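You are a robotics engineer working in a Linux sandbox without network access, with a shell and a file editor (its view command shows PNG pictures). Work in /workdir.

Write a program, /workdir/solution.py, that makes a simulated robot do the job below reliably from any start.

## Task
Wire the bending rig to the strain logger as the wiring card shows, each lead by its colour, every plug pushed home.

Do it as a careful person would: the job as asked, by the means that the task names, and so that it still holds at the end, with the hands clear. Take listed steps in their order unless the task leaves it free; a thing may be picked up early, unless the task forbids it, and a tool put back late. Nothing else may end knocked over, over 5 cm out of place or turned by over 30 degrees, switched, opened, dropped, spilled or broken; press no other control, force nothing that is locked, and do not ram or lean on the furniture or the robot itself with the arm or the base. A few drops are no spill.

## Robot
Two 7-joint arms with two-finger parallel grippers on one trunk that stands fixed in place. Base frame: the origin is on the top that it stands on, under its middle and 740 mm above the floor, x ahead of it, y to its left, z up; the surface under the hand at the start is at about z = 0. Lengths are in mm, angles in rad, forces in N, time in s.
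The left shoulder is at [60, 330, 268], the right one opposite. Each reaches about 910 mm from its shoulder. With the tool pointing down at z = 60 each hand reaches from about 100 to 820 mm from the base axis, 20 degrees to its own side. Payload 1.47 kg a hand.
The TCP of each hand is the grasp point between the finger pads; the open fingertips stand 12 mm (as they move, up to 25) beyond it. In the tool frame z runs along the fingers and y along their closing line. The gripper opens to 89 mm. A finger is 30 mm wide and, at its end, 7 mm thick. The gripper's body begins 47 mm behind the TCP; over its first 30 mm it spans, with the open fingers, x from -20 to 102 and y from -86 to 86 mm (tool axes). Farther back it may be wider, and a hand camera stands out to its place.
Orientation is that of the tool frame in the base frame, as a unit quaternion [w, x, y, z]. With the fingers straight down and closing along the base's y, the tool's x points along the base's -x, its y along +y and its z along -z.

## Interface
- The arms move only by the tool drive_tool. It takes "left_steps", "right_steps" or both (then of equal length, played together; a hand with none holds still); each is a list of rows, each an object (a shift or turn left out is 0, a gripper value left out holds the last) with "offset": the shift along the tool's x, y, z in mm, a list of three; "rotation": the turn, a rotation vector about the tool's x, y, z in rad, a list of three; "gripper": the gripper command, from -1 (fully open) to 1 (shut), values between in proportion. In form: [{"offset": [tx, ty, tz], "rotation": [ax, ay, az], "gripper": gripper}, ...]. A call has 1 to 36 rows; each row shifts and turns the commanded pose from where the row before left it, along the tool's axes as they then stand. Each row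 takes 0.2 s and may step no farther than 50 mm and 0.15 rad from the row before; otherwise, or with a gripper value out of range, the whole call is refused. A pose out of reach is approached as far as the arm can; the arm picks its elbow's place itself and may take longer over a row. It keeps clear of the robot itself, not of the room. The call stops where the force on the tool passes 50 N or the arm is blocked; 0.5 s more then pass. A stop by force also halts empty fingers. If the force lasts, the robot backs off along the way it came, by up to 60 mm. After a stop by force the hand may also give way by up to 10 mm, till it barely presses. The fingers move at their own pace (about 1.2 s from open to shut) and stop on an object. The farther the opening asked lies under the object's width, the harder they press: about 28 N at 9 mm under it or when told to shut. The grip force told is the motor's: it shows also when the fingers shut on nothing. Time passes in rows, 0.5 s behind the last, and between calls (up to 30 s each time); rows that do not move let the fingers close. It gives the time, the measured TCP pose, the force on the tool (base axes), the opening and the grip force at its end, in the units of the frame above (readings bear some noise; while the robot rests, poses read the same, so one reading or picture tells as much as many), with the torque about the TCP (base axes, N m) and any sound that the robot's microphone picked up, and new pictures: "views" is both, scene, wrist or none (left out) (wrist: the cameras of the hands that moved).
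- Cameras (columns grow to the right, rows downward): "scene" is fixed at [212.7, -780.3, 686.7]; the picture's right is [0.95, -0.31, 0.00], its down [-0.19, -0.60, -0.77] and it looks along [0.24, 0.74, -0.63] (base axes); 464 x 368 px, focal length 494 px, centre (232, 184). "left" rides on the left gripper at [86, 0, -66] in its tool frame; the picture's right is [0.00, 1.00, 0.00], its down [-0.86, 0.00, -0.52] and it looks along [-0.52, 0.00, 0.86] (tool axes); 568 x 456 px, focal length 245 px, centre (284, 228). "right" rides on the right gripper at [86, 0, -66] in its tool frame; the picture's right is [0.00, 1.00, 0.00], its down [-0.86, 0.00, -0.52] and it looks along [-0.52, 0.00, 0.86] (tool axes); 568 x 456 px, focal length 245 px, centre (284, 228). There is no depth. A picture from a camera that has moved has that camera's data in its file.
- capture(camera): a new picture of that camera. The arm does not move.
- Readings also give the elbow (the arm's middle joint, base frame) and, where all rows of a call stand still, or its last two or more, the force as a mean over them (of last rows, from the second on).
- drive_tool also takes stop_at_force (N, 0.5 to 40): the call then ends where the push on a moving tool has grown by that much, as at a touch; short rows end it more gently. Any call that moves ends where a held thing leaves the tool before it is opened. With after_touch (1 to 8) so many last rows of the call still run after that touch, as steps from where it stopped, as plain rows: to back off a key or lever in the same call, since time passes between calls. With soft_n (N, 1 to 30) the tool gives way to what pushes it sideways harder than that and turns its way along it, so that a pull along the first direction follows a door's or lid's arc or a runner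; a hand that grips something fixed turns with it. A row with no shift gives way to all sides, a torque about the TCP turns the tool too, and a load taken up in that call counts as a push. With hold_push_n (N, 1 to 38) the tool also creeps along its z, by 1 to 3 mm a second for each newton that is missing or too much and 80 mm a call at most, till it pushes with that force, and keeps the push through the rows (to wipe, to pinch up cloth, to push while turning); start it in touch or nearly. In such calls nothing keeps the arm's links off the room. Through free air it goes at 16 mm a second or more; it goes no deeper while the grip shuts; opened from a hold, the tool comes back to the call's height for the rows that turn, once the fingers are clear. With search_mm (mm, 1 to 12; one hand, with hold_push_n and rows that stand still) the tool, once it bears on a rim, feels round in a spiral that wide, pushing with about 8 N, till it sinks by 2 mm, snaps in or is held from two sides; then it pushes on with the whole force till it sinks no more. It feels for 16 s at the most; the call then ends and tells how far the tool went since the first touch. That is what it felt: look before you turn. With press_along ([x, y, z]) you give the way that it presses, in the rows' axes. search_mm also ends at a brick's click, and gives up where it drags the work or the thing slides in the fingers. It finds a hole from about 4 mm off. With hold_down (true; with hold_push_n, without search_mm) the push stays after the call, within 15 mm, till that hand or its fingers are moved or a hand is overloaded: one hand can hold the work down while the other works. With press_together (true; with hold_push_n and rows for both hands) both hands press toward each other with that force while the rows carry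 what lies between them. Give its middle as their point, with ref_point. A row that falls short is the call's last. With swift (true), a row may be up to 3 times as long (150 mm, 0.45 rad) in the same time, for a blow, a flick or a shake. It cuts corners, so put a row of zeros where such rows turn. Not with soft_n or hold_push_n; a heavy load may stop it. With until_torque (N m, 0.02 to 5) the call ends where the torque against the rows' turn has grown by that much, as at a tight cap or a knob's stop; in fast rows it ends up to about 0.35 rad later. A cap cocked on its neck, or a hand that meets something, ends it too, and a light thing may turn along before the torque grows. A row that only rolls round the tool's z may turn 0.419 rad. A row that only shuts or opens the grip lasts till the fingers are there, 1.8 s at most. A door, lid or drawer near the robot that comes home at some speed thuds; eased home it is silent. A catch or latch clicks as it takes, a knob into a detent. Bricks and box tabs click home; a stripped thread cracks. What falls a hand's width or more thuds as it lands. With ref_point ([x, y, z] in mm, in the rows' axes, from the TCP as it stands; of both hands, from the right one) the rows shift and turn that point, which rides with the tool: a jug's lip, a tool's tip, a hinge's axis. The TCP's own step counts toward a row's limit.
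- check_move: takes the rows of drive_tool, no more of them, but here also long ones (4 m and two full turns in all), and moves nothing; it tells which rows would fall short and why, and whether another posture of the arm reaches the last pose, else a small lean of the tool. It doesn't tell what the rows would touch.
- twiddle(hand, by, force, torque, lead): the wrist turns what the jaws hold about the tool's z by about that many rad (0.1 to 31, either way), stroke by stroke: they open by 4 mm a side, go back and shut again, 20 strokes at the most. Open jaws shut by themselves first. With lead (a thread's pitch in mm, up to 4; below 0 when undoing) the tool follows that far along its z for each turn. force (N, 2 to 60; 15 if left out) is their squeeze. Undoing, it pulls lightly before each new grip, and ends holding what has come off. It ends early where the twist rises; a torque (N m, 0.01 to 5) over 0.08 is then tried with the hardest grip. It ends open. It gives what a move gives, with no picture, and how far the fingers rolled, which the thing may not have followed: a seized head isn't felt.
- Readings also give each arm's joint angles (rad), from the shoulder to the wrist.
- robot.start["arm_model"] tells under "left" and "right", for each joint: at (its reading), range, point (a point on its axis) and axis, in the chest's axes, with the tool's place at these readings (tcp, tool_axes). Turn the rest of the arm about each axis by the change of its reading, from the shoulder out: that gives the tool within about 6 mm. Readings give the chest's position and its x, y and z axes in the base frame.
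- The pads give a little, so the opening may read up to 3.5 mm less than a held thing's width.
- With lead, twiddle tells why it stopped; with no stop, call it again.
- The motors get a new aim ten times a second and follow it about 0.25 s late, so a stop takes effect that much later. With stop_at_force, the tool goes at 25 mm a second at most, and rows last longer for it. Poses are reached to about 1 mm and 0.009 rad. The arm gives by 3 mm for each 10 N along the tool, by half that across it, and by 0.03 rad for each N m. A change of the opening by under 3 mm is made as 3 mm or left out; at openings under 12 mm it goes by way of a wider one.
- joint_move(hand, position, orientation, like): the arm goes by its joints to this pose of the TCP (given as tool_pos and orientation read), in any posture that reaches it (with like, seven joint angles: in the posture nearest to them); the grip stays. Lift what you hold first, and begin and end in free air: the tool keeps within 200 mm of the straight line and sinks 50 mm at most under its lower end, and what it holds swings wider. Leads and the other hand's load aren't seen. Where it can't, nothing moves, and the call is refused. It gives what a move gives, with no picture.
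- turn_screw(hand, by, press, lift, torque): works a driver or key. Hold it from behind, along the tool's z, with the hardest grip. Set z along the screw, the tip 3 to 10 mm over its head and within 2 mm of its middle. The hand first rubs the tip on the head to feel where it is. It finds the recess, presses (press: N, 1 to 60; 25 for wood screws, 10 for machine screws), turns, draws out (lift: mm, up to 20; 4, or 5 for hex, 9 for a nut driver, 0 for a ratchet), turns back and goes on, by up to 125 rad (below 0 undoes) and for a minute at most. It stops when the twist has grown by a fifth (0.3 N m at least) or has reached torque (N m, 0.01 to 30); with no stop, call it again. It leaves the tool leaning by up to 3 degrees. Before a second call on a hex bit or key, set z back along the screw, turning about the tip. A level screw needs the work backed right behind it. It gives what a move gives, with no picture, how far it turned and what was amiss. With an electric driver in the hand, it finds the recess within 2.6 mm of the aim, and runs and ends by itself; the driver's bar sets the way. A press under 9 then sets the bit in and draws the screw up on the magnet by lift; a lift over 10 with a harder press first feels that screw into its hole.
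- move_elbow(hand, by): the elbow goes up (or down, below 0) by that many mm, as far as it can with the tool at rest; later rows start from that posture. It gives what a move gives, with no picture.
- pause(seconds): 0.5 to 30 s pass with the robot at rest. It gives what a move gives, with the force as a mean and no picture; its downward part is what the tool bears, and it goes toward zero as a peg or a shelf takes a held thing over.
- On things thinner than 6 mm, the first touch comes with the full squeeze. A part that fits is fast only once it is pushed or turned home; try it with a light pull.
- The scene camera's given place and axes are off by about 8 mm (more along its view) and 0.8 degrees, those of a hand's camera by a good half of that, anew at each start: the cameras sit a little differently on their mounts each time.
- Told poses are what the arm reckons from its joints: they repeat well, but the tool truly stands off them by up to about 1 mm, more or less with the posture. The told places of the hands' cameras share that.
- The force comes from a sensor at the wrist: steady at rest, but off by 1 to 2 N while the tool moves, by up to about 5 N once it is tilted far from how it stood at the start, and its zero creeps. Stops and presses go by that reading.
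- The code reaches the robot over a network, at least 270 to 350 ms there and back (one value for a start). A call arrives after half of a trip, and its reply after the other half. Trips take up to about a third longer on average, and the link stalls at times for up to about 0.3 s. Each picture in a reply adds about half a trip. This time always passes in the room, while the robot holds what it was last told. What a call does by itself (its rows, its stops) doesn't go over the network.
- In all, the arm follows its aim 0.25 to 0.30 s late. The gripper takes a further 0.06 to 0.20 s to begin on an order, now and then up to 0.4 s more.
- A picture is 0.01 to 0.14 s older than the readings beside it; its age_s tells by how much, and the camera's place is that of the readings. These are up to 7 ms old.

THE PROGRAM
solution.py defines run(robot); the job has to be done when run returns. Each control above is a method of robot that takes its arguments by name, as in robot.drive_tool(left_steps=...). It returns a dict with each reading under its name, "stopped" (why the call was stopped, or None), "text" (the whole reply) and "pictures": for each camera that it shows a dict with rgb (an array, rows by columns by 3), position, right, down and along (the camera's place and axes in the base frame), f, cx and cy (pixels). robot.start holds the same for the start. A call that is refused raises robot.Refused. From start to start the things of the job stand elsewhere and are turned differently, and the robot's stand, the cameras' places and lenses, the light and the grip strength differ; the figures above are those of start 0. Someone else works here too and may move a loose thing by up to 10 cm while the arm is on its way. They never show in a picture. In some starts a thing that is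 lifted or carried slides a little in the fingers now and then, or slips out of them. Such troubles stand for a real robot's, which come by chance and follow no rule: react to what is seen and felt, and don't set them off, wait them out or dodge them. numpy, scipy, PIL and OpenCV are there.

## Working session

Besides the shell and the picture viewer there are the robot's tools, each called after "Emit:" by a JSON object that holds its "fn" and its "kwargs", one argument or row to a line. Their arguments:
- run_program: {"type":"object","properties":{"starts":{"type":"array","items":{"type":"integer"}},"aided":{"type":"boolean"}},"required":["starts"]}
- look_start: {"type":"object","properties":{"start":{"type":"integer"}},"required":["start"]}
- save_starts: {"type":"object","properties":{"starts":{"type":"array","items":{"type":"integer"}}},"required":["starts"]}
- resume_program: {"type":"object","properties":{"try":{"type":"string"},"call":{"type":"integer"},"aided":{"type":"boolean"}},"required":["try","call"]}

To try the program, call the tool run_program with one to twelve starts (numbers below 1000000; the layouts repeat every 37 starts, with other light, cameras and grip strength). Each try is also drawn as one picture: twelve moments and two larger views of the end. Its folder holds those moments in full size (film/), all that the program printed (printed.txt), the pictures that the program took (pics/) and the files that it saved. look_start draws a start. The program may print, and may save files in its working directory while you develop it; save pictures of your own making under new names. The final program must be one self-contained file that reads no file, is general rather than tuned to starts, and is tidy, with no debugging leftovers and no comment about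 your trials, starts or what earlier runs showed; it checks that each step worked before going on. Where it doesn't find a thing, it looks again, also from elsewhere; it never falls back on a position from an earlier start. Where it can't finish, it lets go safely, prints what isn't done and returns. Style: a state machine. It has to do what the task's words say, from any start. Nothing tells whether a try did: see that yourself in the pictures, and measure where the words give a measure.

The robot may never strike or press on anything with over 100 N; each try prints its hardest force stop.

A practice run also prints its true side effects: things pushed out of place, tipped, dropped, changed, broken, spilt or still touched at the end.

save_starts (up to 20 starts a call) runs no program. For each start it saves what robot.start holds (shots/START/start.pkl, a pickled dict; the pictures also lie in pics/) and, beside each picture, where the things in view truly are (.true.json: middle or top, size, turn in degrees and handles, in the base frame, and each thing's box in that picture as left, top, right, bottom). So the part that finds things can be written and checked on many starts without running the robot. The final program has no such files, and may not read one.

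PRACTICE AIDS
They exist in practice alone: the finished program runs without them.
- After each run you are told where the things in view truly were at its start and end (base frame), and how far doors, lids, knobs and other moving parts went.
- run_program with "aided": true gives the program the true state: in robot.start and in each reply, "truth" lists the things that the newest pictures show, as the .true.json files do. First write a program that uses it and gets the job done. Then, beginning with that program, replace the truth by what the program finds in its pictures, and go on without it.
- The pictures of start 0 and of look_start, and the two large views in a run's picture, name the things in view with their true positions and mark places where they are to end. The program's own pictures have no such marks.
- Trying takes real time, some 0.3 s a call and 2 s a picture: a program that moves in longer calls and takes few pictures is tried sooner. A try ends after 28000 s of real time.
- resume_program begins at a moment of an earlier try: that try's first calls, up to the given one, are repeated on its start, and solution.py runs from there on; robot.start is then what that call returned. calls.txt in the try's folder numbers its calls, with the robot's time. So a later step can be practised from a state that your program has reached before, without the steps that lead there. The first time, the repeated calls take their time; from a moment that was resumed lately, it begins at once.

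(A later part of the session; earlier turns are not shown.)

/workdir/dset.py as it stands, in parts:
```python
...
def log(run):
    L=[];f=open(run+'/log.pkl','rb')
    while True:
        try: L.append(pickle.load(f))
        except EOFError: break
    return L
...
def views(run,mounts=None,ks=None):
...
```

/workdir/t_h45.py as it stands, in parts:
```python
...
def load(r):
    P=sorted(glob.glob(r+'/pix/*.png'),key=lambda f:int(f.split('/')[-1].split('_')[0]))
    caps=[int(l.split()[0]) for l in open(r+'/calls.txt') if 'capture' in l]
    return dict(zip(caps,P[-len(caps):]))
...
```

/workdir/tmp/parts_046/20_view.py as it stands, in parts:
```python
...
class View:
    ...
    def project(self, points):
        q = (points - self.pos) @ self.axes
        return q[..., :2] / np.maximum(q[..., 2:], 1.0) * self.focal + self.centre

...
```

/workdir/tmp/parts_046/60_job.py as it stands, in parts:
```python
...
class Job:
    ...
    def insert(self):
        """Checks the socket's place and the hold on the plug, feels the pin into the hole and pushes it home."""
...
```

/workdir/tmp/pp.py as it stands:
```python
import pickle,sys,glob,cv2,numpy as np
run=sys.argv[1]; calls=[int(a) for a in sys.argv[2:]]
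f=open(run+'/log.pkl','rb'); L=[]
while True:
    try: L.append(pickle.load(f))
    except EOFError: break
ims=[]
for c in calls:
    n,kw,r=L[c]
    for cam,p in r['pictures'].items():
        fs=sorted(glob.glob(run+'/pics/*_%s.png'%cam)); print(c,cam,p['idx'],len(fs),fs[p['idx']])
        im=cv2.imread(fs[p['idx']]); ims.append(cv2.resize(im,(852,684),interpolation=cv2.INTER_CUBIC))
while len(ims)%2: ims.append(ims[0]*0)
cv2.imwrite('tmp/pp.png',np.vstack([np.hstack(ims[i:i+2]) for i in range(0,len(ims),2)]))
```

View /workdir/tmp/pp.png

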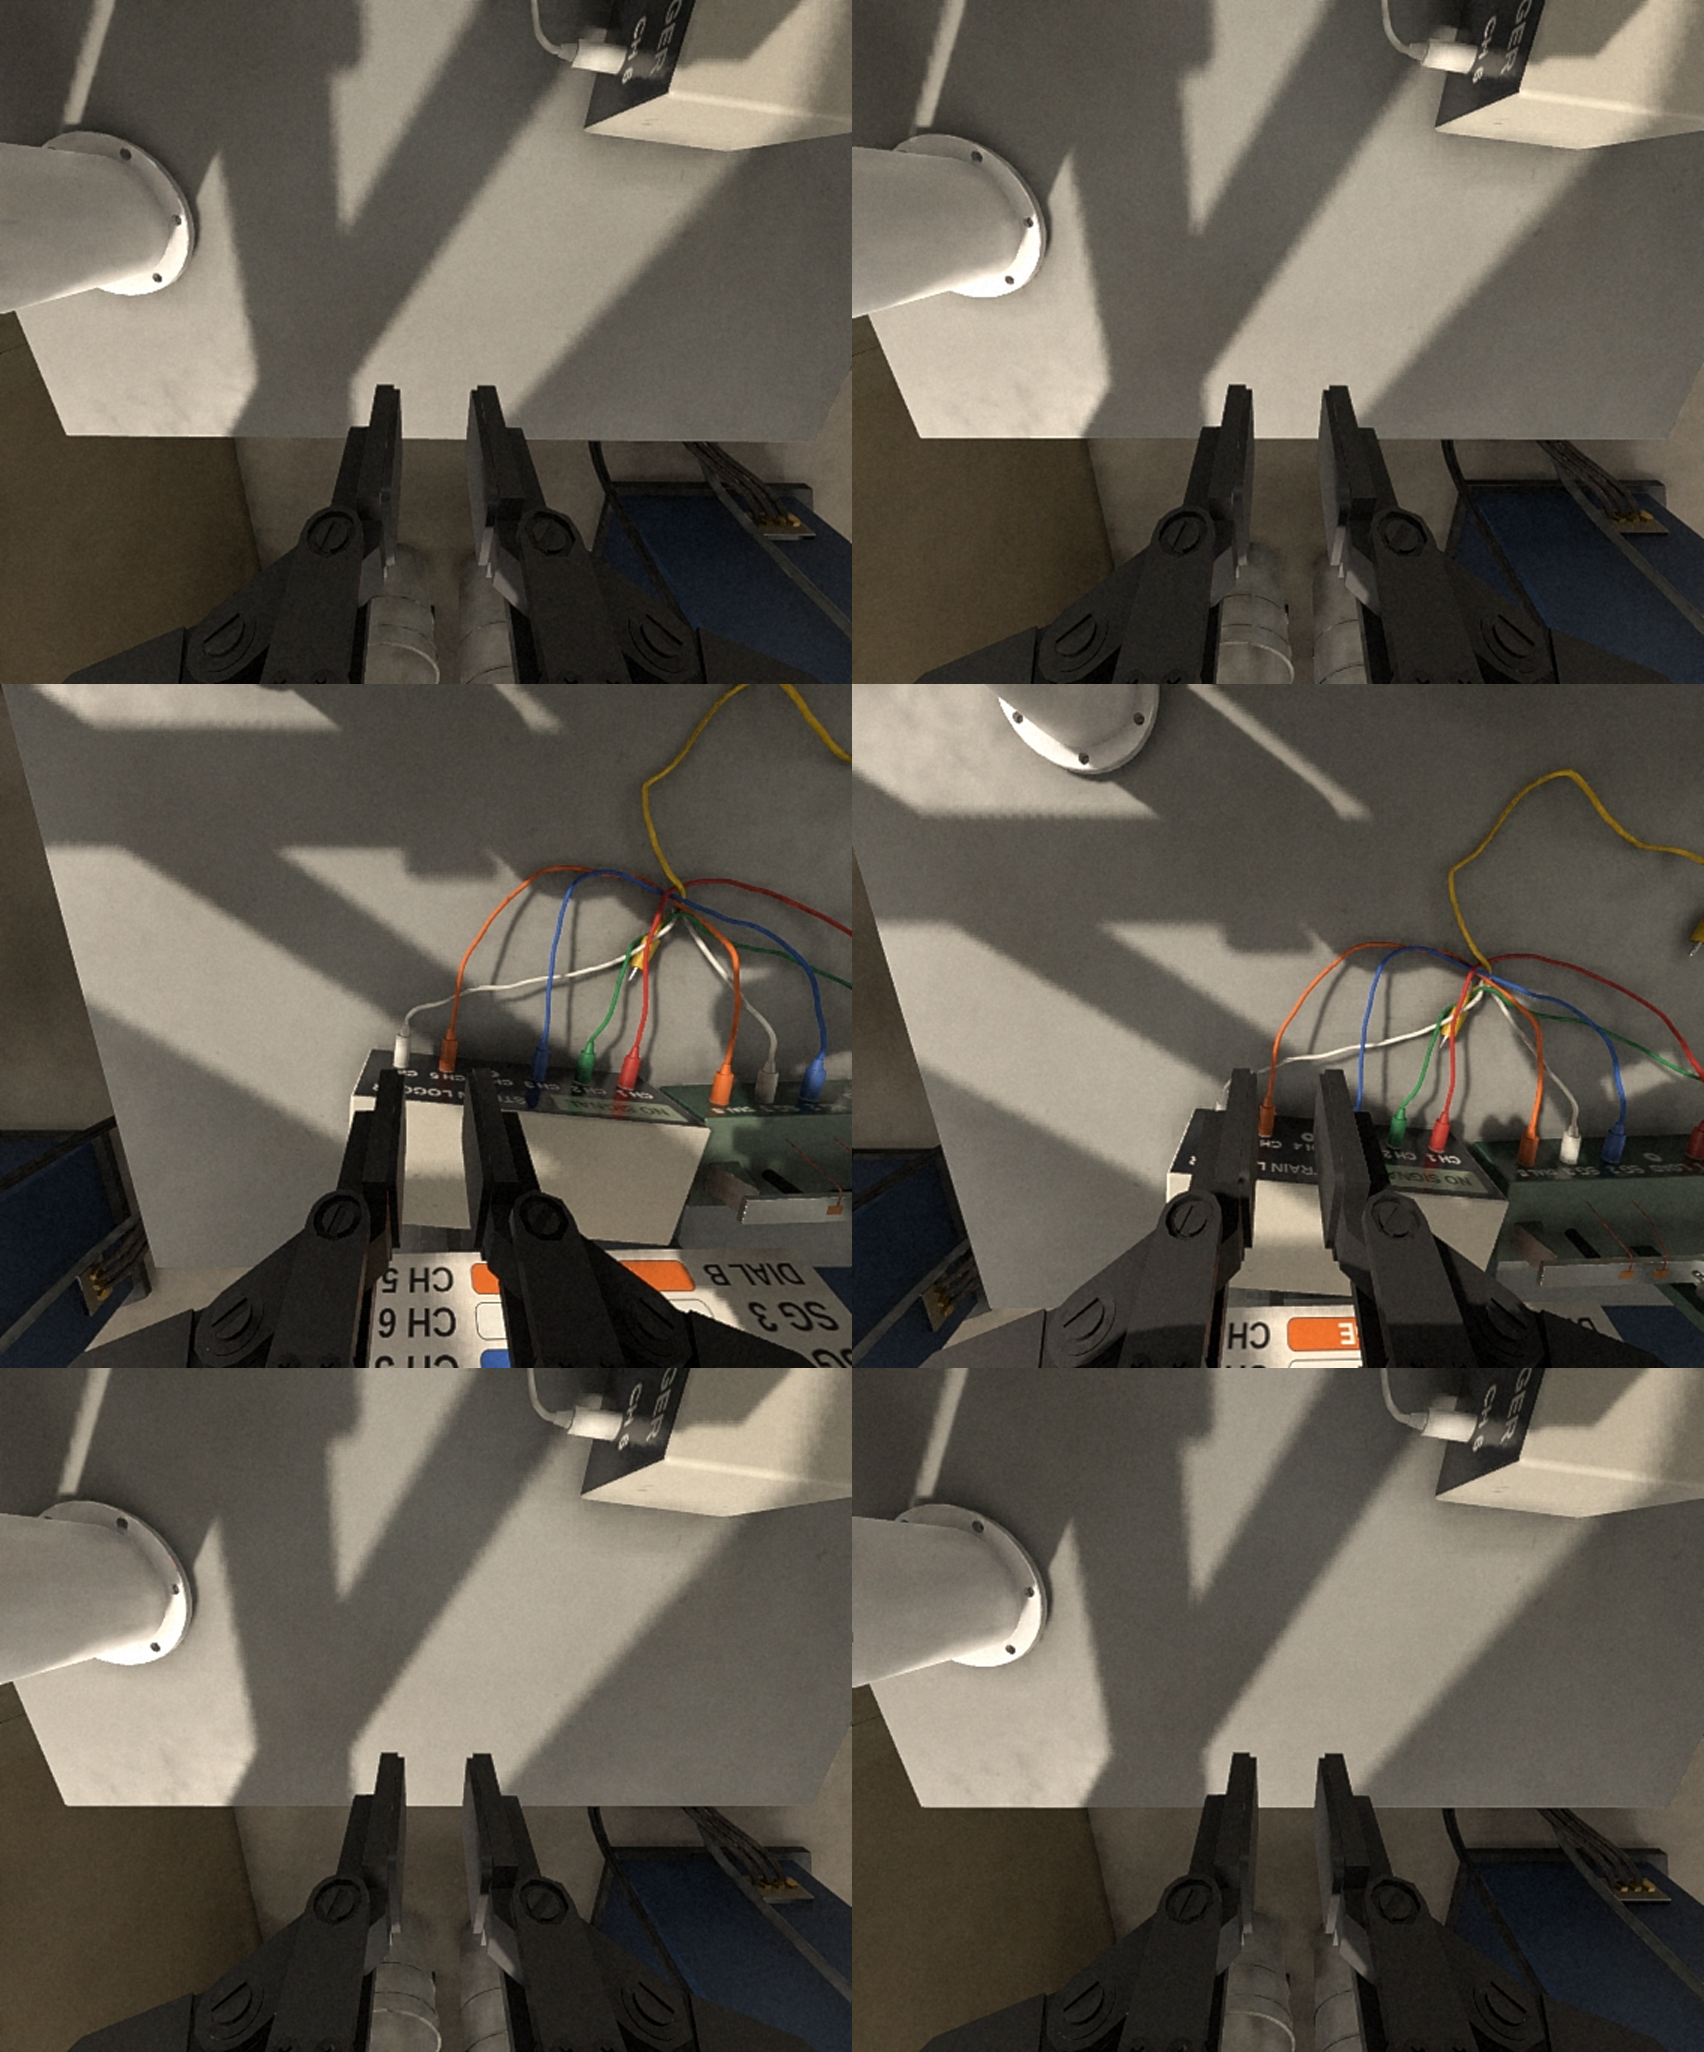

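```bash
cd /workdir && sed -i "s#fs=sorted(glob.glob(run+'/pics/\*_%s.png'%cam))#fs=sorted(glob.glob(run+'/pix/*_%s.png'%cam) or glob.glob(run+'/pics/*_%s.png'%cam),key=lambda s:int(s.split('/')[-1].split('_')[0]))#; s#(852,684)#(710,570)#" tmp/pp.py && python3 tmp/pp.py runs/046_start911551 393 449 458 470 510 545
```

```text
393 right 45 171 runs/046_start911551/pix/444_right.png
449 right 49 171 runs/046_start911551/pix/503_right.png
458 right 51 171 runs/046_start911551/pix/512_right.png
470 right 54 171 runs/046_start911551/pix/524_right.png
510 right 55 171 runs/046_start911551/pix/566_right.png
545 right 59 171 runs/046_start911551/pix/602_right.png
```

View /workdir/tmp/pp.png

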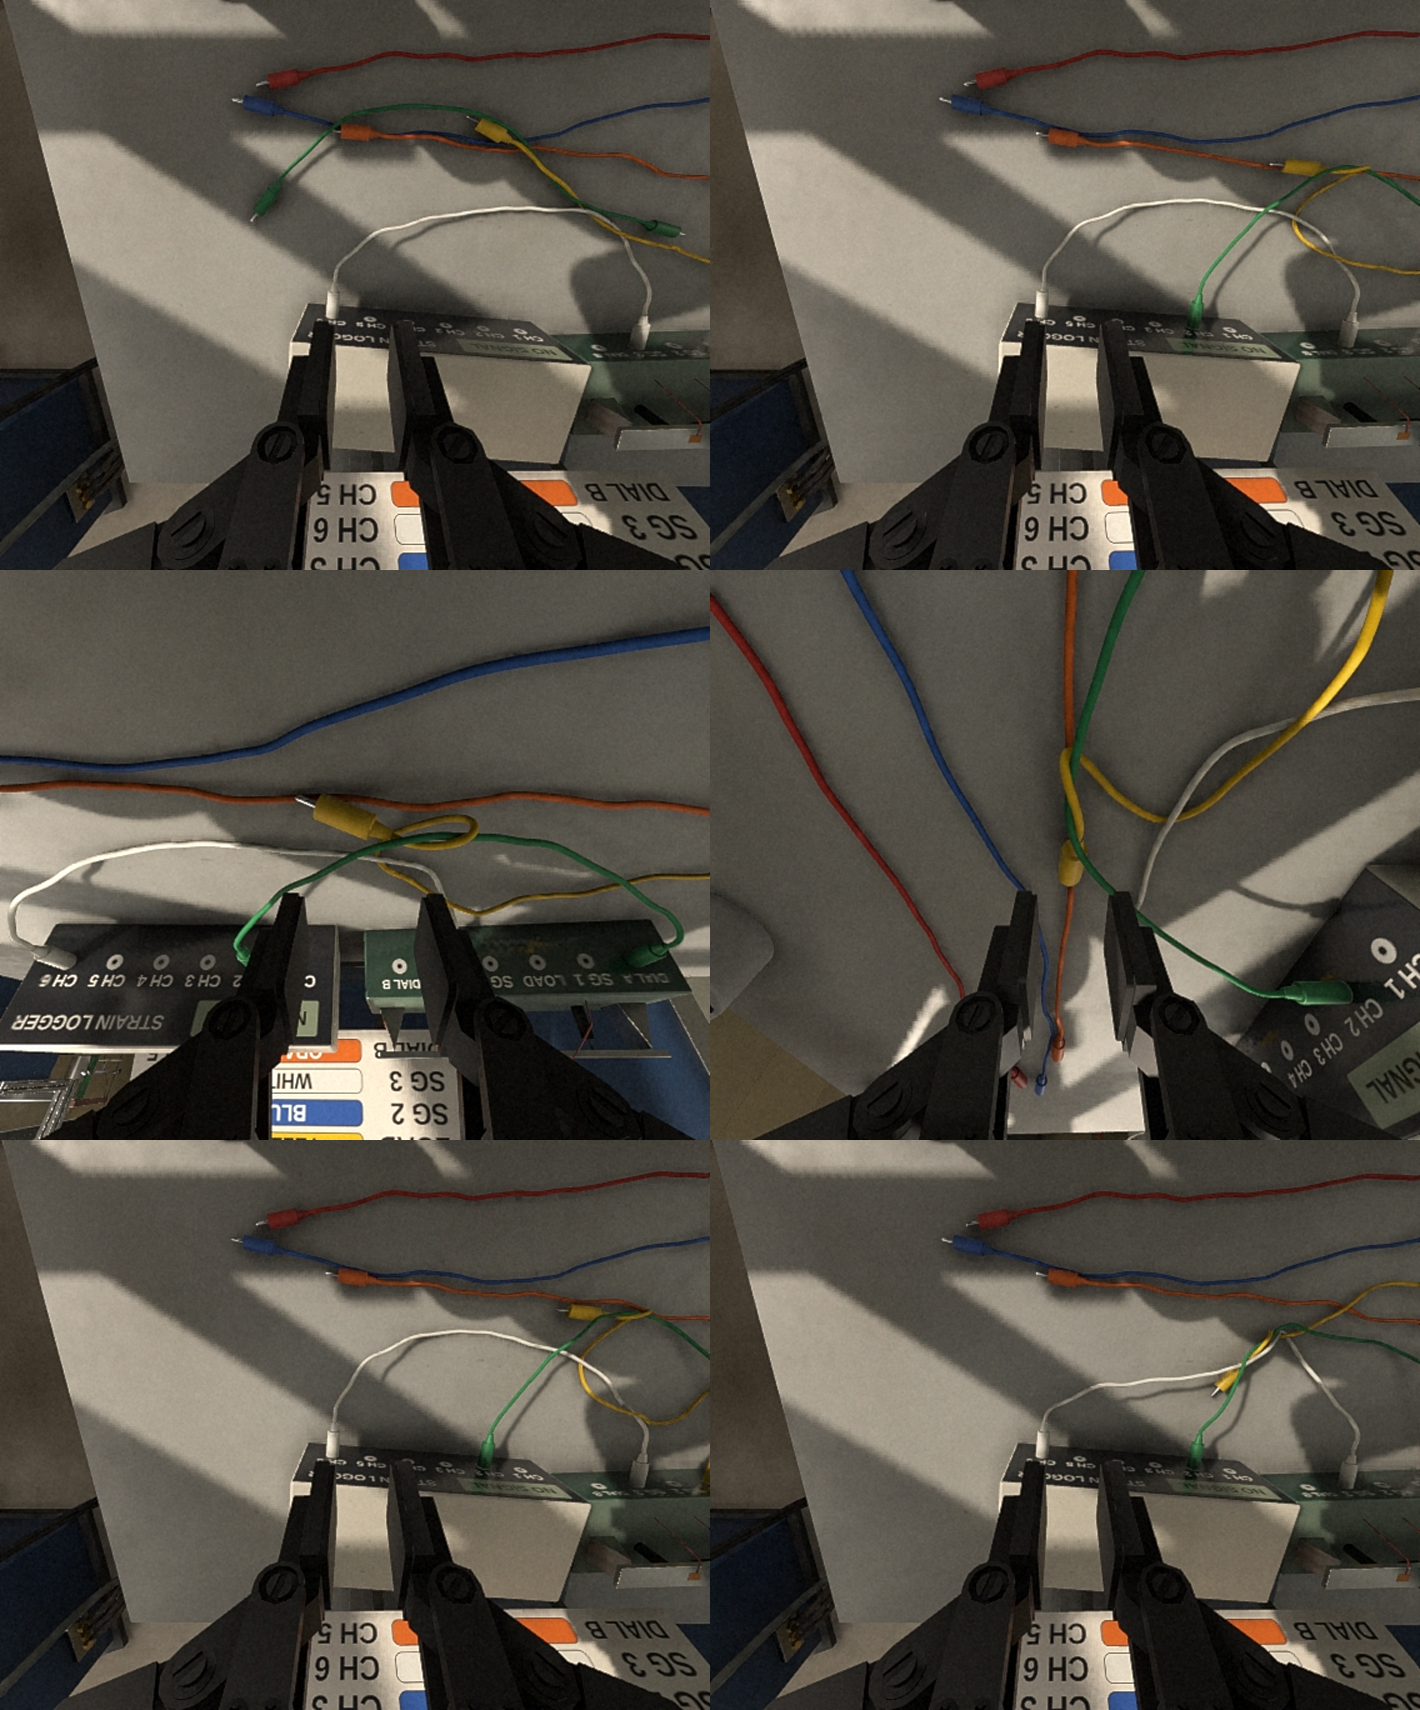

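```bash
cd /workdir && cat parts/45_bench.py
```

```text
# ---------------------------------------------------------------- planning

GRIP_LEAN = deg(4)                              # keeps the hand's body off the logger
GRIP_POINT = np.array([-7.0, 0.0, 20.0])        # where the barrel's middle sits in the fingers
BOOT_GRIP_POINT = np.array([-32.5, 0.0, 18.0])  # the same, when they hold the boot behind it
GRIP_WIDTH = {"barrel": 2 * PLUG_RADIUS, "ends": 2 * BARREL_END, "cord": 2 * CORD_RADIUS}


@dataclass(eq=False)
class End:
    """One end of a lead and the socket that it belongs in."""
    colour: str
    instrument: Instrument
    socket: int
    hand: str               # the one on the instrument's side
    socketed: bool = False  # its pin is in the socket
    home: bool = False      # and it is pushed all the way
    plug: Plug = None       # where it was last seen lying
    presses: int = 0        # on its boot, since it was put in
    fouls: int = 0          # how often another cord seemed to be caught with it
    bad_places: list = field(default_factory=list)  # where it could not be taken

    def seat(self):
        inward = self.instrument.inward
        return Plug(self.instrument.socket(self.socket) - BARREL_END * inward, inward)

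    def gap(self, centre):
        """How far a plug with its middle there is from being home."""
        return (self.seat().centre - centre) @ self.instrument.inward


@dataclass(eq=False)
class Grasp:
    """A hold on a plug's barrel, on the barrel's two ends or on the cord behind it."""
    end: End
    kind: str
    hand: str
    pose: Pose
    opening: float
    cost: float
    behind: float = 0.0     # how far along the lead from the plug's middle
    taken: Plug = None      # the plug in the tool frame, as it was when the fingers shut
    plug: Plug = None       # and as it is now believed to be
    tilt: float = None      # of the hand about the plug, at the socket
    tries: int = 0          # to find the hole

    @property
    def spot(self):
        return self.pose.to_base(FINGERTIP * UP) * FLAT

    def pose_for(self, centre, yaw, tilt=0.0):
        """The pose that puts the held plug there, level."""
        lean = np.arctan2(self.plug.axis[2], -self.plug.axis[0])
        return Pose.placing(self.plug.centre, centre, tool_axes(yaw, lean, tilt))


def wrist_turn(hand, yaw):
    """The tool's yaw, counted from the middle of what that wrist can turn."""
    return wrap(yaw - SIDE[hand] * np.pi / 2)


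def shoulder_distance(hand, points):
    return np.hypot(points[..., 0] - SHOULDER[0], points[..., 1] - SIDE[hand] * SHOULDER[1])


def comfortable(hand, pose):
    """Whether the pose is well clear of the arm's joint limits, of the trunk and of both columns."""
    points = pose.to_base([(0, 0, -150), (100, 0, -80), (0, 0, FINGERTIP)])
    wrist, camera, tips = shoulder_distance(hand, points)
    return (180 < wrist < 720 and camera > 115 and tips > 95 and points[0, 0] > 95
            and shoulder_distance(OTHER[hand], points[0]) > 200 and abs(wrist_turn(hand, pose.yaw)) < deg(112))


def detours(grasp, moves):
    """The stages of each move of a grasp: along a straight line, but bent round that arm's column."""
    stages = np.multiply.outer(np.linspace(0, 1, 9), moves)
    outward = grasp.spot + stages - [SHOULDER[0], SIDE[grasp.hand] * SHOULDER[1], 0]
    distances = np.linalg.norm(outward, axis=-1, keepdims=True)
    least = np.minimum(np.linspace(distances[0], distances[-1], 9), 195)
    return (stages + np.maximum(least - distances, 0) * unit(outward))[1:]


def wrist_room(hand, seat, tilt):
    """About how far the last joint is from its stop, which it meets when the hand points away from the shoulder."""
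    bearing = np.arctan2(seat.centre[1] - SIDE[hand] * SHOULDER[1], seat.centre[0] - SHOULDER[0])
    return SIDE[hand] * (seat.yaw - bearing - 2 * tilt)


def level_distance(points, line):
    """From each point to the nearest point of a line, as seen from above."""
    return np.linalg.norm(points[..., None, :2] - line[:, :2], axis=-1).min(axis=-1, initial=999)


def enclosed(points, line):
    """Whether each point lies within the line, closed end to end, as seen from above."""
    outline = line[:, :2].astype(np.float32)
    return np.array([cv2.pointPolygonTest(outline, point[:2].tolist(), False) > 0 for point in points])


class Bench:
    """What is known of the things on the table, and the choice of grasps and places among them."""

    def __init__(self):
        self.instruments = {}
        self.ends = []
        self.views = []
        self.missed = []    # grasps that did not work
        self.order = ()     # the colours of the leads still to do

    def lead(self, colour):
        return [end for end in self.ends if end.colour == colour]

    def partner(self, end):
        return next(other for other in self.lead(end.colour) if other is not end)

    def seated(self, but=None):
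        return [end.seat() for end in self.ends if end.socketed and end is not but]

    def lying(self, but):
        return [end.plug for end in self.ends if end.plug and end is not but]

    def free_sockets(self, instrument):
        return [end.socket for end in self.ends if end.instrument is instrument and not end.socketed]

    def solids(self):
        return ([block for each in self.instruments.values() for block in each.corners()]
                + [plug.corners() for plug in self.seated()])

    def in_place(self, instrument):
        """Whether any of the latest views shows the instrument's labels or its plugs where they should be."""
        ends = [end for end in self.ends if end.instrument is instrument and end.socketed]
        return any(track(view, replace(instrument), self.free_sockets(instrument))
                   or 2 * sum(bool(socketed_plug(view, end.colour, end.seat())) for end in ends) > len(ends)
                   for view in self.views)

    def arch(self, colour):
        """Points along the bow that a lead makes in front of the instruments once both its plugs are in."""
        a, b = (end.seat() for end in self.lead(colour))
        t = np.linspace(0, 1, 50)
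        blend = np.column_stack([(1 - t) ** 3, 3 * t * (1 - t) ** 2, 3 * t * t * (1 - t), t ** 3])
        for reach in range(40, 400, 10):
            bow = blend @ [*a.along([-BOOT_END, -reach]), *b.along([-reach, -BOOT_END])]
            if np.linalg.norm(np.diff(bow, axis=0), axis=1).sum() > CORD_LENGTH - 10:
                break
        return np.array([a.centre, *bow, b.centre])

    def finished(self):
        return [colour for colour in COLOURS if all(end.socketed for end in self.lead(colour))]

    def earlier(self, colour):
        """The leads that will be finished when that one's turn comes."""
        return [*self.finished(), *itertools.takewhile(lambda other: other != colour, self.order)]

    def arches(self):
        return np.reshape([self.arch(colour) for colour in self.finished()], (-1, 3))

    def overhang(self, centres, colours):
        """How much the bows of these leads would hinder a grasp in each of the places."""
        hindrances = [46 - np.minimum(level_distance(centres, arch), 46) + 25 * enclosed(centres, arch)
                      for arch in map(self.arch, colours)]
        return np.max([np.zeros(len(centres)), *hindrances], axis=0)

    def covered(self, end, colour):
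        """Whether that lead's bow would hinder taking this end's plug, or shifting it if it lies badly."""
        centres = end.plug.centre[None]
        room = 36 + min(self.cramping(end, centres, end.plug.yaw)[0], 50)
        return level_distance(centres, self.arch(colour))[0] < room or enclosed(centres, self.arch(colour))[0]

    def behind_instruments(self, point):
        return min(self.instruments.values(), key=lambda each: each.distance(point)).local(point)[0] > 105

    def instrument_distance(self, points):
        return np.min([each.distance(points) for each in self.instruments.values()], axis=0, initial=999)

    @staticmethod
    def plug_clearance(pose, opening, plugs):
        if not plugs:
            return 999.0
        stations, radii = np.array([(-22, 4), (-10, 7.5), (-3, 7), (3, 7), (10, 7.5), (21, 1.5), (27, 1.5)]).T
        points = pose.to_tool([plug.along(stations) for plug in plugs])
        return min((block_distance(points, low, high) - radii).min() for low, high in gripper_blocks(opening))

    def clearance(self, pose, opening, but=None):
        """The room between the hand and all that is fixed: the instruments and the plugs in them."""
        return min(self.instrument_distance(pose.to_base(gripper_surface(round(opening)))).min(),
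                   self.plug_clearance(pose, opening, self.seated(but)))

    def tilts(self, end, hand):
        """Tilts of the hand at that end's socket, the best for its wrist and the other instrument's corner first."""
        seat = end.seat()

        def cost(tilt):
            pose = Pose.placing(GRIP_POINT, seat.along(-6), tool_axes(seat.yaw, GRIP_LEAN, tilt))
            lacking = max(4 - self.clearance(pose, 26, but=end), 0)
            return abs(tilt) + 2 * max(deg(22) - wrist_room(hand, seat, tilt), 0) + 0.3 * lacking

        return sorted(deg(np.arange(-25, 26, 5)), key=cost)

    # ------------------------------------------------------------ grasps

    def other_leads(self, colour, points):
        """Whether every view that shows a point has a lead of another colour there."""
        taken, shown = np.ones(points.shape[:-1], bool), np.zeros(points.shape[:-1], bool)
        for view in self.views:
            visible = view.sample(view.unhidden, points) > 0.99
            taken &= (view.sample(view.other_leads[colour], points) > 0.3) | ~visible
            shown |= visible
        return taken & shown

    def clutter(self, colour, footprints):
        """For each footprint, the shares of it with other cords on the table and in the air."""
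        points = footprints[:, :, None] * FLAT + np.outer([3, 14, 22, 30, 38, 46], UP)
        taken = self.other_leads(colour, points)
        return taken[..., 0].mean(axis=1), taken[..., 1:].any(axis=-1).mean(axis=1)

    def rated(self, end, kind, options):
        """The options (hand, pose, opening, cost, ...) that have room, as grasps, the best first."""
        grasps, arches = [], self.arches()
        for hand, pose, opening, cost, *more in options:
            if not comfortable(hand, pose) or min(self.clearance(pose.shifted(lift * UP), opening)
                                                  for lift in (0, 15, 30)) < 4:
                continue
            between = np.linspace(-opening / 2, opening / 2, 8)
            under = np.outer([-1, 1], opening / 2 + np.linspace(1, 7, 4)).ravel()
            low, high = self.clutter(end.colour, pose.to_base(
                [[(x, y, FINGERTIP) for x in np.linspace(-15, 15, 11) for y in strip] for strip in (between, under)]))
            tangle = low @ {"barrel": (6, 4), "ends": (0.5, 0.5), "cord": (25, 10)}[kind] + high @ (10, 4)
            cost += tangle * (2.5 if level_distance(pose.pos, arches) < 45 else 1)
            cost += 0.5 * max(2 - self.plug_clearance(pose, opening, self.lying(but=end)), 0)
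            cost += 2 * sum(miss.kind == kind and np.linalg.norm(miss.pose.pos - pose.pos) < 20 for miss in self.missed)
            grasps.append(Grasp(end, kind, hand, pose, opening, cost, *more))
        return sorted(grasps, key=lambda grasp: grasp.cost)

    def barrel_grasps(self, end):
        """Grasps from which the plug can be pushed in: across the barrel, the camera behind it.

        Fingers that stand a little askew turn the plug straight as they shut.
        """
        return self.rated(end, "barrel", [
            (hand, Pose.placing(GRIP_POINT + [along, aside, 0], end.plug.centre,
                                tool_axes(end.plug.yaw + deg(askew), GRIP_LEAN)),
             opening, cost + 0.1 * abs(along) + 1.5 * (hand != end.hand))
            for hand in HANDS for along in (0, -4)
            for opening, aside, askew, cost in ((26, 0, 0, 0), (23, 1.5, 0, 0.1), (23, -1.5, 0, 0.1), (20, 0, 0, 0.3),
                                                (30, 0, 14, 1.3), (30, 0, -14, 1.3))])

    def end_grasps(self, end):
        """Grasps along the plug, for which the hand needs little room beside it."""
        stances = (*itertools.product((0, 12, 24, -12), (0, -6)), (34, 4))
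        return self.rated(end, "ends", [
            (hand, Pose.placing(np.array([aside, 0, FINGERTIP + 1]), end.plug.centre,
                                tool_axes(end.plug.yaw + way * np.pi / 2, deg(lean))), 42,
             1 + 0.03 * abs(lean) + 0.05 * abs(aside) + (hand != end.hand))
            for hand in HANDS for way in (1, -1) for lean, aside in stances])

    def cord_grasps(self, end):
        """Pinches of the cord where it shows plainly."""
        traces = [follow_cord(view, end.colour, end.plug, 320) for view in self.views]
        points, shown = max(traces, key=lambda found: found[1].mean() + found[1][:10].mean())
        options = []
        for k in range(5, len(points) - 3, 2):
            if shown[k - 3:k + 4].min() > 0.45 and shown[:k].mean() > 0.5:
                run = points[k - 3] - points[k + 3]
                middle = points[k - 2:k + 3].mean(axis=0) * FLAT
                options += [(hand, Pose.placing(FINGERTIP * UP, middle, tool_axes(np.arctan2(run[1], run[0]) + flip)),
                             18, 2 + 0.03 * k + 0.3 * (hand != end.hand), BOOT_END + (k + 1) * CORD_STRIDE)
                            for hand in HANDS for flip in (0, np.pi)]
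        return self.rated(end, "cord", options)

    # ------------------------------------------------------------ places

    def cramping(self, end, centres, yaws):
        """How much room the hand would lack to take that end's plug by its barrel in each of these places."""
        cameras = centres - 95 * heading(yaws) + 65 * UP
        return np.maximum([2 * (78 - self.instrument_distance(centres)), 2 * (45 - self.instrument_distance(cameras)),
                           195 - shoulder_distance(end.hand, centres), 135 - shoulder_distance(end.hand, cameras),
                           0.3 * (70 + end.instrument.local(centres)[:, 0]), 0.3 * (170 - centres[:, 0]),
                           -0.5 * SIDE[end.hand] * centres[:, 1]], 0).sum(axis=0)

    def place_costs(self, end, centres, yaws):
        """How awkward these places would be for that end's plug, with the other leads counted in."""
        centres = centres * FLAT + PLUG_RADIUS * UP
        spots = np.array([(a, b) for a in np.linspace(-27, 15, 8) for b in np.linspace(-22, 22, 11)])
        low, high = self.clutter(end.colour, centres[:, None] + spots[:, :1] * heading(yaws)[:, None]
                                 + spots[:, 1:] * leftward(yaws)[:, None])
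        crowding = sum(np.maximum(2 * (32 - plug.distance(centres)), 0) for plug in self.lying(but=end))
        failures = sum(np.linalg.norm(centres - place, axis=1) < 35 for place in end.bad_places)
        glare = end.colour == "white" and np.max([view.sample(view.glare, centres) for view in self.views], axis=0)
        return (self.cramping(end, centres, yaws) + self.overhang(centres, self.earlier(end.colour))
                + crowding + 90 * low + 120 * high + 8 * failures + 20 * glare)

    def dangers(self, end, centres):
        """How near these places are to an instrument's foot or side, the robot, the table's edge or a finished lead."""
        return np.maximum([3 * (28 - self.instrument_distance(centres)), 15 + end.instrument.local(centres)[:, 0],
                           165 - shoulder_distance(end.hand, centres), 115 - centres[:, 0],
                           3 * (np.abs(centres[:, 1]) - 475),
                           4 * (32 - level_distance(centres, self.arches()))], 0).sum(axis=0)

    def awkwardness(self, end):
        centres = end.plug.centre[None]
        return (self.place_costs(end, centres, np.array([end.plug.yaw])) + self.dangers(end, centres))[0]

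    def plan_order(self, urgency):
        """Orders the leads, each with its urgency, so that the least shifting keeps loose plugs from under the bows.

        A lead's two plugs can be moved toward the instruments one by one, but along the lead only together.
        """
        sideways, forward = np.mgrid[-180:181:15, -120:121:15]
        moves = np.column_stack([forward.ravel(), sideways.ravel(), np.zeros(forward.size)])
        effort = 6 * (sideways != 0) + 0.05 * np.abs(sideways) + 12 * (forward != 0) + 0.1 * np.abs(forward)
        costs, overhangs = {}, {}
        for end in (end for end in self.ends if end.plug):
            centres = end.plug.centre + moves
            costs[end] = effort.ravel() + self.cramping(end, centres, end.plug.yaw) + self.dangers(end, centres)
            overhangs[end] = {colour: self.overhang(centres, [colour]) for colour in COLOURS}

        @lru_cache(maxsize=None)
        def trouble(colour, earlier):
            totals = [costs[end] + np.max([0 * costs[end], *map(overhangs[end].get, earlier)], axis=0)
                      for end in self.lead(colour) if end.plug]
            return np.reshape(totals, (-1, *effort.shape)).min(axis=2).sum(axis=0).min()

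        def total(order):
            return 10 * (order != planned) + sum(trouble(colour, finished.union(order[:rank])) + rank * urgency[colour]
                                                 for rank, colour in enumerate(order))

        finished, planned = frozenset(self.finished()), tuple(colour for colour in self.order if colour in urgency)
        self.order = min(itertools.permutations(urgency), key=total)

    @staticmethod
    def outcomes(end, grasp, moves):
        """Where that end's plug comes to lie, and how turned, for each move of a grasp; and how unsure that is.

        The plug near the grasp goes along, but swings back from a move across its cord.
        The far one is drawn after it once the cord is taut, and pushed only if the cord is straight.
        """
        span = end.plug.centre * FLAT - grasp.spot
        distance, bearing = np.linalg.norm(span), np.arctan2(span[1], span[0])
        length = max(grasp.behind if end is grasp.end else LEAD_LENGTH - grasp.behind, distance)
        trail = span - moves
        pushed = np.maximum(distance - np.linalg.norm(trail, axis=1), 0) * min(length / 200, 1)
        if end is grasp.end:
            give = np.clip(1.3 * (length - 70), 0, 120)
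            lag = -np.clip(moves @ leftward(bearing), -give, give) / max(length, 70)
            return (grasp.spot + moves + distance * heading(bearing + lag), end.plug.yaw + 1.25 * lag,
                    pushed + 40 * np.abs(lag))
        pulled = np.maximum(np.linalg.norm(trail, axis=1, keepdims=True) - length, 0) * unit(trail)
        shoved = np.outer(0.6 * np.exp((distance - length) / 25) * pushed, heading(bearing))
        pointing = end.plug.axis + pulled / 60
        return grasp.spot + span - pulled + shoved, np.arctan2(pointing[:, 1], pointing[:, 0]), pushed

    def best_shift(self, grasp, target):
        """The move of a grasp on a lead that leaves the target's plug in the best place, and what is gained by it."""
        moves = np.array([0 * UP, *(length * heading(deg(way)) for length in (*range(24, 120, 10), *range(130, 290, 20))
                                    for way in range(0, 360, 12))])
        costs = np.zeros(len(moves))
        for end in self.lead(target.colour):
            if end.plug:
                centres, yaws, doubt = self.outcomes(end, grasp, moves)
                awkward = self.place_costs(end, centres, yaws)
                costs += awkward if end is target else 0.6 * np.minimum(awkward, 60)
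                costs += 0.2 * doubt + self.dangers(end, centres)
            elif end.socketed:
                spans = np.linalg.norm(grasp.spot + moves - end.seat().centre, axis=1)
                costs[spans > max(LEAD_LENGTH - 60 - grasp.behind, spans[0])] = np.inf
        efforts = (0.14 * np.linalg.norm(moves, axis=1) + 18 * self.crosses_arch(grasp, moves)
                   + 0.5 * self.overhang(grasp.spot + moves, self.finished()))
        for k in np.argsort(costs + efforts)[:np.isfinite(costs).sum()]:
            if k and all(comfortable(grasp.hand, pose) and self.clearance(pose, grasp.opening) > 4
                         for pose in map(grasp.pose.shifted, detours(grasp, moves[k]))):
                return moves[k], costs[0] - costs[k]
        return 0 * UP, -np.inf

    def crosses_arch(self, grasp, moves):
        """Whether the fingers would sweep a finished lead on each of these moves."""
        return level_distance(grasp.spot + detours(grasp, moves)[1:], self.arches()).min(axis=0) < 30
```

```bash
cd /workdir && python3 - <<'E'
import pickle
f=open('runs/046_start911551/log.pkl','rb'); L=[]
while True:
    try: L.append(pickle.load(f))
    except EOFError: break
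print([(i,list(r['pictures'])[0][0]) for i,(n,kw,r) in enumerate(L) if 50<i<300 and r.get('pictures')])
E
cat dset.py; sed -n 280,297p parts/60_job.py
```

```text
[(51, 'r'), (53, 'r'), (55, 'l'), (56, 'r'), (58, 'l'), (59, 'r'), (64, 'l'), (76, 'l'), (77, 'r'), (79, 'l'), (80, 'r'), (85, 'r'), (97, 'l'), (98, 'r'), (100, 'l'), (101, 'r'), (107, 'l'), (119, 'l'), (120, 'r'), (123, 'l'), (124, 'r'), (130, 'l'), (142, 'l'), (143, 'r'), (145, 'l'), (146, 'r'), (150, 'r'), (162, 'l'), (163, 'r'), (165, 'l'), (166, 'r'), (183, 'l'), (184, 'r'), (186, 'l'), (187, 'r'), (189, 'l'), (190, 'r'), (194, 'l'), (200, 'r'), (226, 'l'), (227, 'r'), (229, 'l'), (231, 'r'), (235, 'r'), (241, 'l'), (253, 'r'), (266, 'l'), (284, 'l'), (285, 'r'), (287, 'l'), (288, 'r'), (294, 'r')]
import pickle,glob,re,sys,cv2,numpy as np,json
import glob as _g
def load_parts(names=None):
    G={'__name__':'sol'}
    import types
    m=types.ModuleType('sol'); sys.modules['sol']=m
    src=''.join(open(f).read() for f in sorted(_g.glob('/workdir/parts/[0-9]*.py')))
    m.__dict__['trace']=lambda *a:None
    open('/workdir/tmp/_all.py','w').write(src)
    exec(compile(src,'/workdir/tmp/_all.py','exec'),m.__dict__); return m
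S=load_parts()
from scipy.spatial.transform import Rotation
def log(run):
    L=[];f=open(run+'/log.pkl','rb')
    while True:
        try: L.append(pickle.load(f))
        except EOFError: break
    return L
def pose(r,h):
    w,x,y,z=r[h+'_orientation']; return S.Pose(np.array(r[h+'_tool_pos'],float),Rotation.from_quat([x,y,z,w]).as_matrix())
def views(run,mounts=None,ks=None):
    "list of dict(k,hand,view,truth,tag)"
    L=log(run); tags={}
    for l in open(run+'/out.txt'):
        m=re.match(r'\[(\d+) \d+\] PIC (.*?)( left| right|$)',l)
        if m: tags[int(m[1])]=m[2]
    if mounts is None:
        try: mounts=pickle.load(open(run+'/cal.pkl','rb'))[0]
        except Exception: mounts={h:np.zeros(6) for h in S.HANDS}
    out=[];rd={}
    for k,(n,kw,r) in enumerate(L):
        rd.update(r)
        for c,p in (r.get('pictures') or {}).items():
            if c=='scene' or ks is not None and k not in ks: continue
            f=sorted(glob.glob(run+'/pix/*_%s.png'%c),key=lambda s:int(s.split('/')[-1].split('_')[0]))[p['idx']]
            p=dict(p,rgb=cv2.imread(f)[...,::-1])
            out.append(dict(k=k,hand=c,view=S.View(p,pose(rd,c),rd[c+'_finger_gap'],mounts[c]),truth=r.get('truth'),tag=tags.get(k,''),file=f))
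    return out
def insts(run):
    pl=pickle.load(open(run+'/cal.pkl','rb'))[1]
    return [S.Instrument('rig',pl['left']),S.Instrument('logger',pl['right'])]
RUNS=['/workdir/runs/010_start%d'%i for i in (1,2,3,5,6,7,12,13,16,19,24,26)]
np.set_printoptions(precision=1,suppress=True,linewidth=200)
        ends = self.bench.lead(colour)
        distance = np.mean([self.bench.instrument_distance(end.plug.centre) for end in ends if end.plug])
        begun = colour == self.hoisted or any(end.socketed for end in ends)
        return 100 * begun - 0.03 * distance - 4 * self.setbacks[colour]

    def choose(self):
        """Has plugs shifted that lie badly or would come under a finished lead; then takes the next lead."""
        bench = self.bench
        lying = [end for end in self.open_ends() if end.plug]
        if not lying:
            return State.INSPECT
        bench.plan_order({end.colour: self.urgency(end.colour) for end in lying})
        first = bench.order[0]
        trace('lead', first, ''.join(c[0] for c in bench.order))
        lying.sort(key=lambda end: (bench.order.index(end.colour), -bench.awkwardness(end)))
        options = {end: self.first_in_reach(bench.barrel_grasps(end)) for end in lying if end.colour == first}
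        grasps = list(filter(None, options.values()))
        for end, grasp in options.items():
```

```bash
cd /workdir && cat > tmp/top.py <<'E'
# top-down mosaics of survey pairs: python3 tmp/top.py run k1 k2 ...  (k = call number of the left picture of the first survey pair)
import sys; sys.path.insert(0,'/workdir')
from dset import *
run=sys.argv[1]; ks=[int(a) for a in sys.argv[2:]]
allk=set(k+d for k in ks for d in (0,1,2))
V={v['k']:v for v in views(run,ks=allk)}
ys=np.arange(480,-480,-1.4); xs=np.arange(520,90,-1.4)
P=np.stack([*np.meshgrid(xs,ys,indexing='ij'),np.full((len(xs),len(ys)),4.)],-1)
ims=[]
for k in ks:
    im=np.zeros((len(xs),len(ys),3),np.uint8)
    for kk in (k,k+1,k+2):
        if kk not in V: continue
        v=V[kk]; rgb=cv2.imread(v['file'])
        uv=v['view'].project(P) if hasattr(v['view'],'project') else v['view'].pixels(P)
        uv=np.asarray(uv)[...,:2].astype(np.float32)
        w=cv2.remap(rgb,uv[...,0],uv[...,1],cv2.INTER_CUBIC)
        m=(P[...,1]>0) if v['hand']=='left' else (P[...,1]<=0)
        im[m]=w[m]
    im=np.clip(255*(im/255.)**0.75,0,255).astype(np.uint8)
    cv2.putText(im,str(k),(5,20),0,0.7,(255,255,255),2); ims.append(im)
while len(ims)%2: ims.append(ims[0]*0)
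cv2.imwrite('/workdir/tmp/pp.png',np.vstack([np.hstack(ims[i:i+2]) for i in range(0,len(ims),2)]))
E
grep -n "def " parts/20_view.py | head -20; python3 tmp/top.py runs/046_start911551 55 119 142 162 183 226 284 370
```

```text
8:    def __init__(self, picture, tool, opening, mount):
18:    def colours(self):
22:    def other_leads(self):
30:    def glare(self):
35:    def shade(self):
39:    def logs(self):
42:    def set_mount(self, mount):
46:    def project(self, points):
50:    def grain(self, point):
54:    def within(self, pixels):
57:    def ray(self, pixels):
61:    def sample(self, image, points):
64:    def cover(self, solids, margin):
78:    def unhidden(self):
85:def disc(radius):
89:def blur(image, sigma):
93:def read_pixels(image, pixels):
100:def peaks(score, radius, floor, most):
107:def summit(before, top, after):
117:def ring_candidates(view):
```

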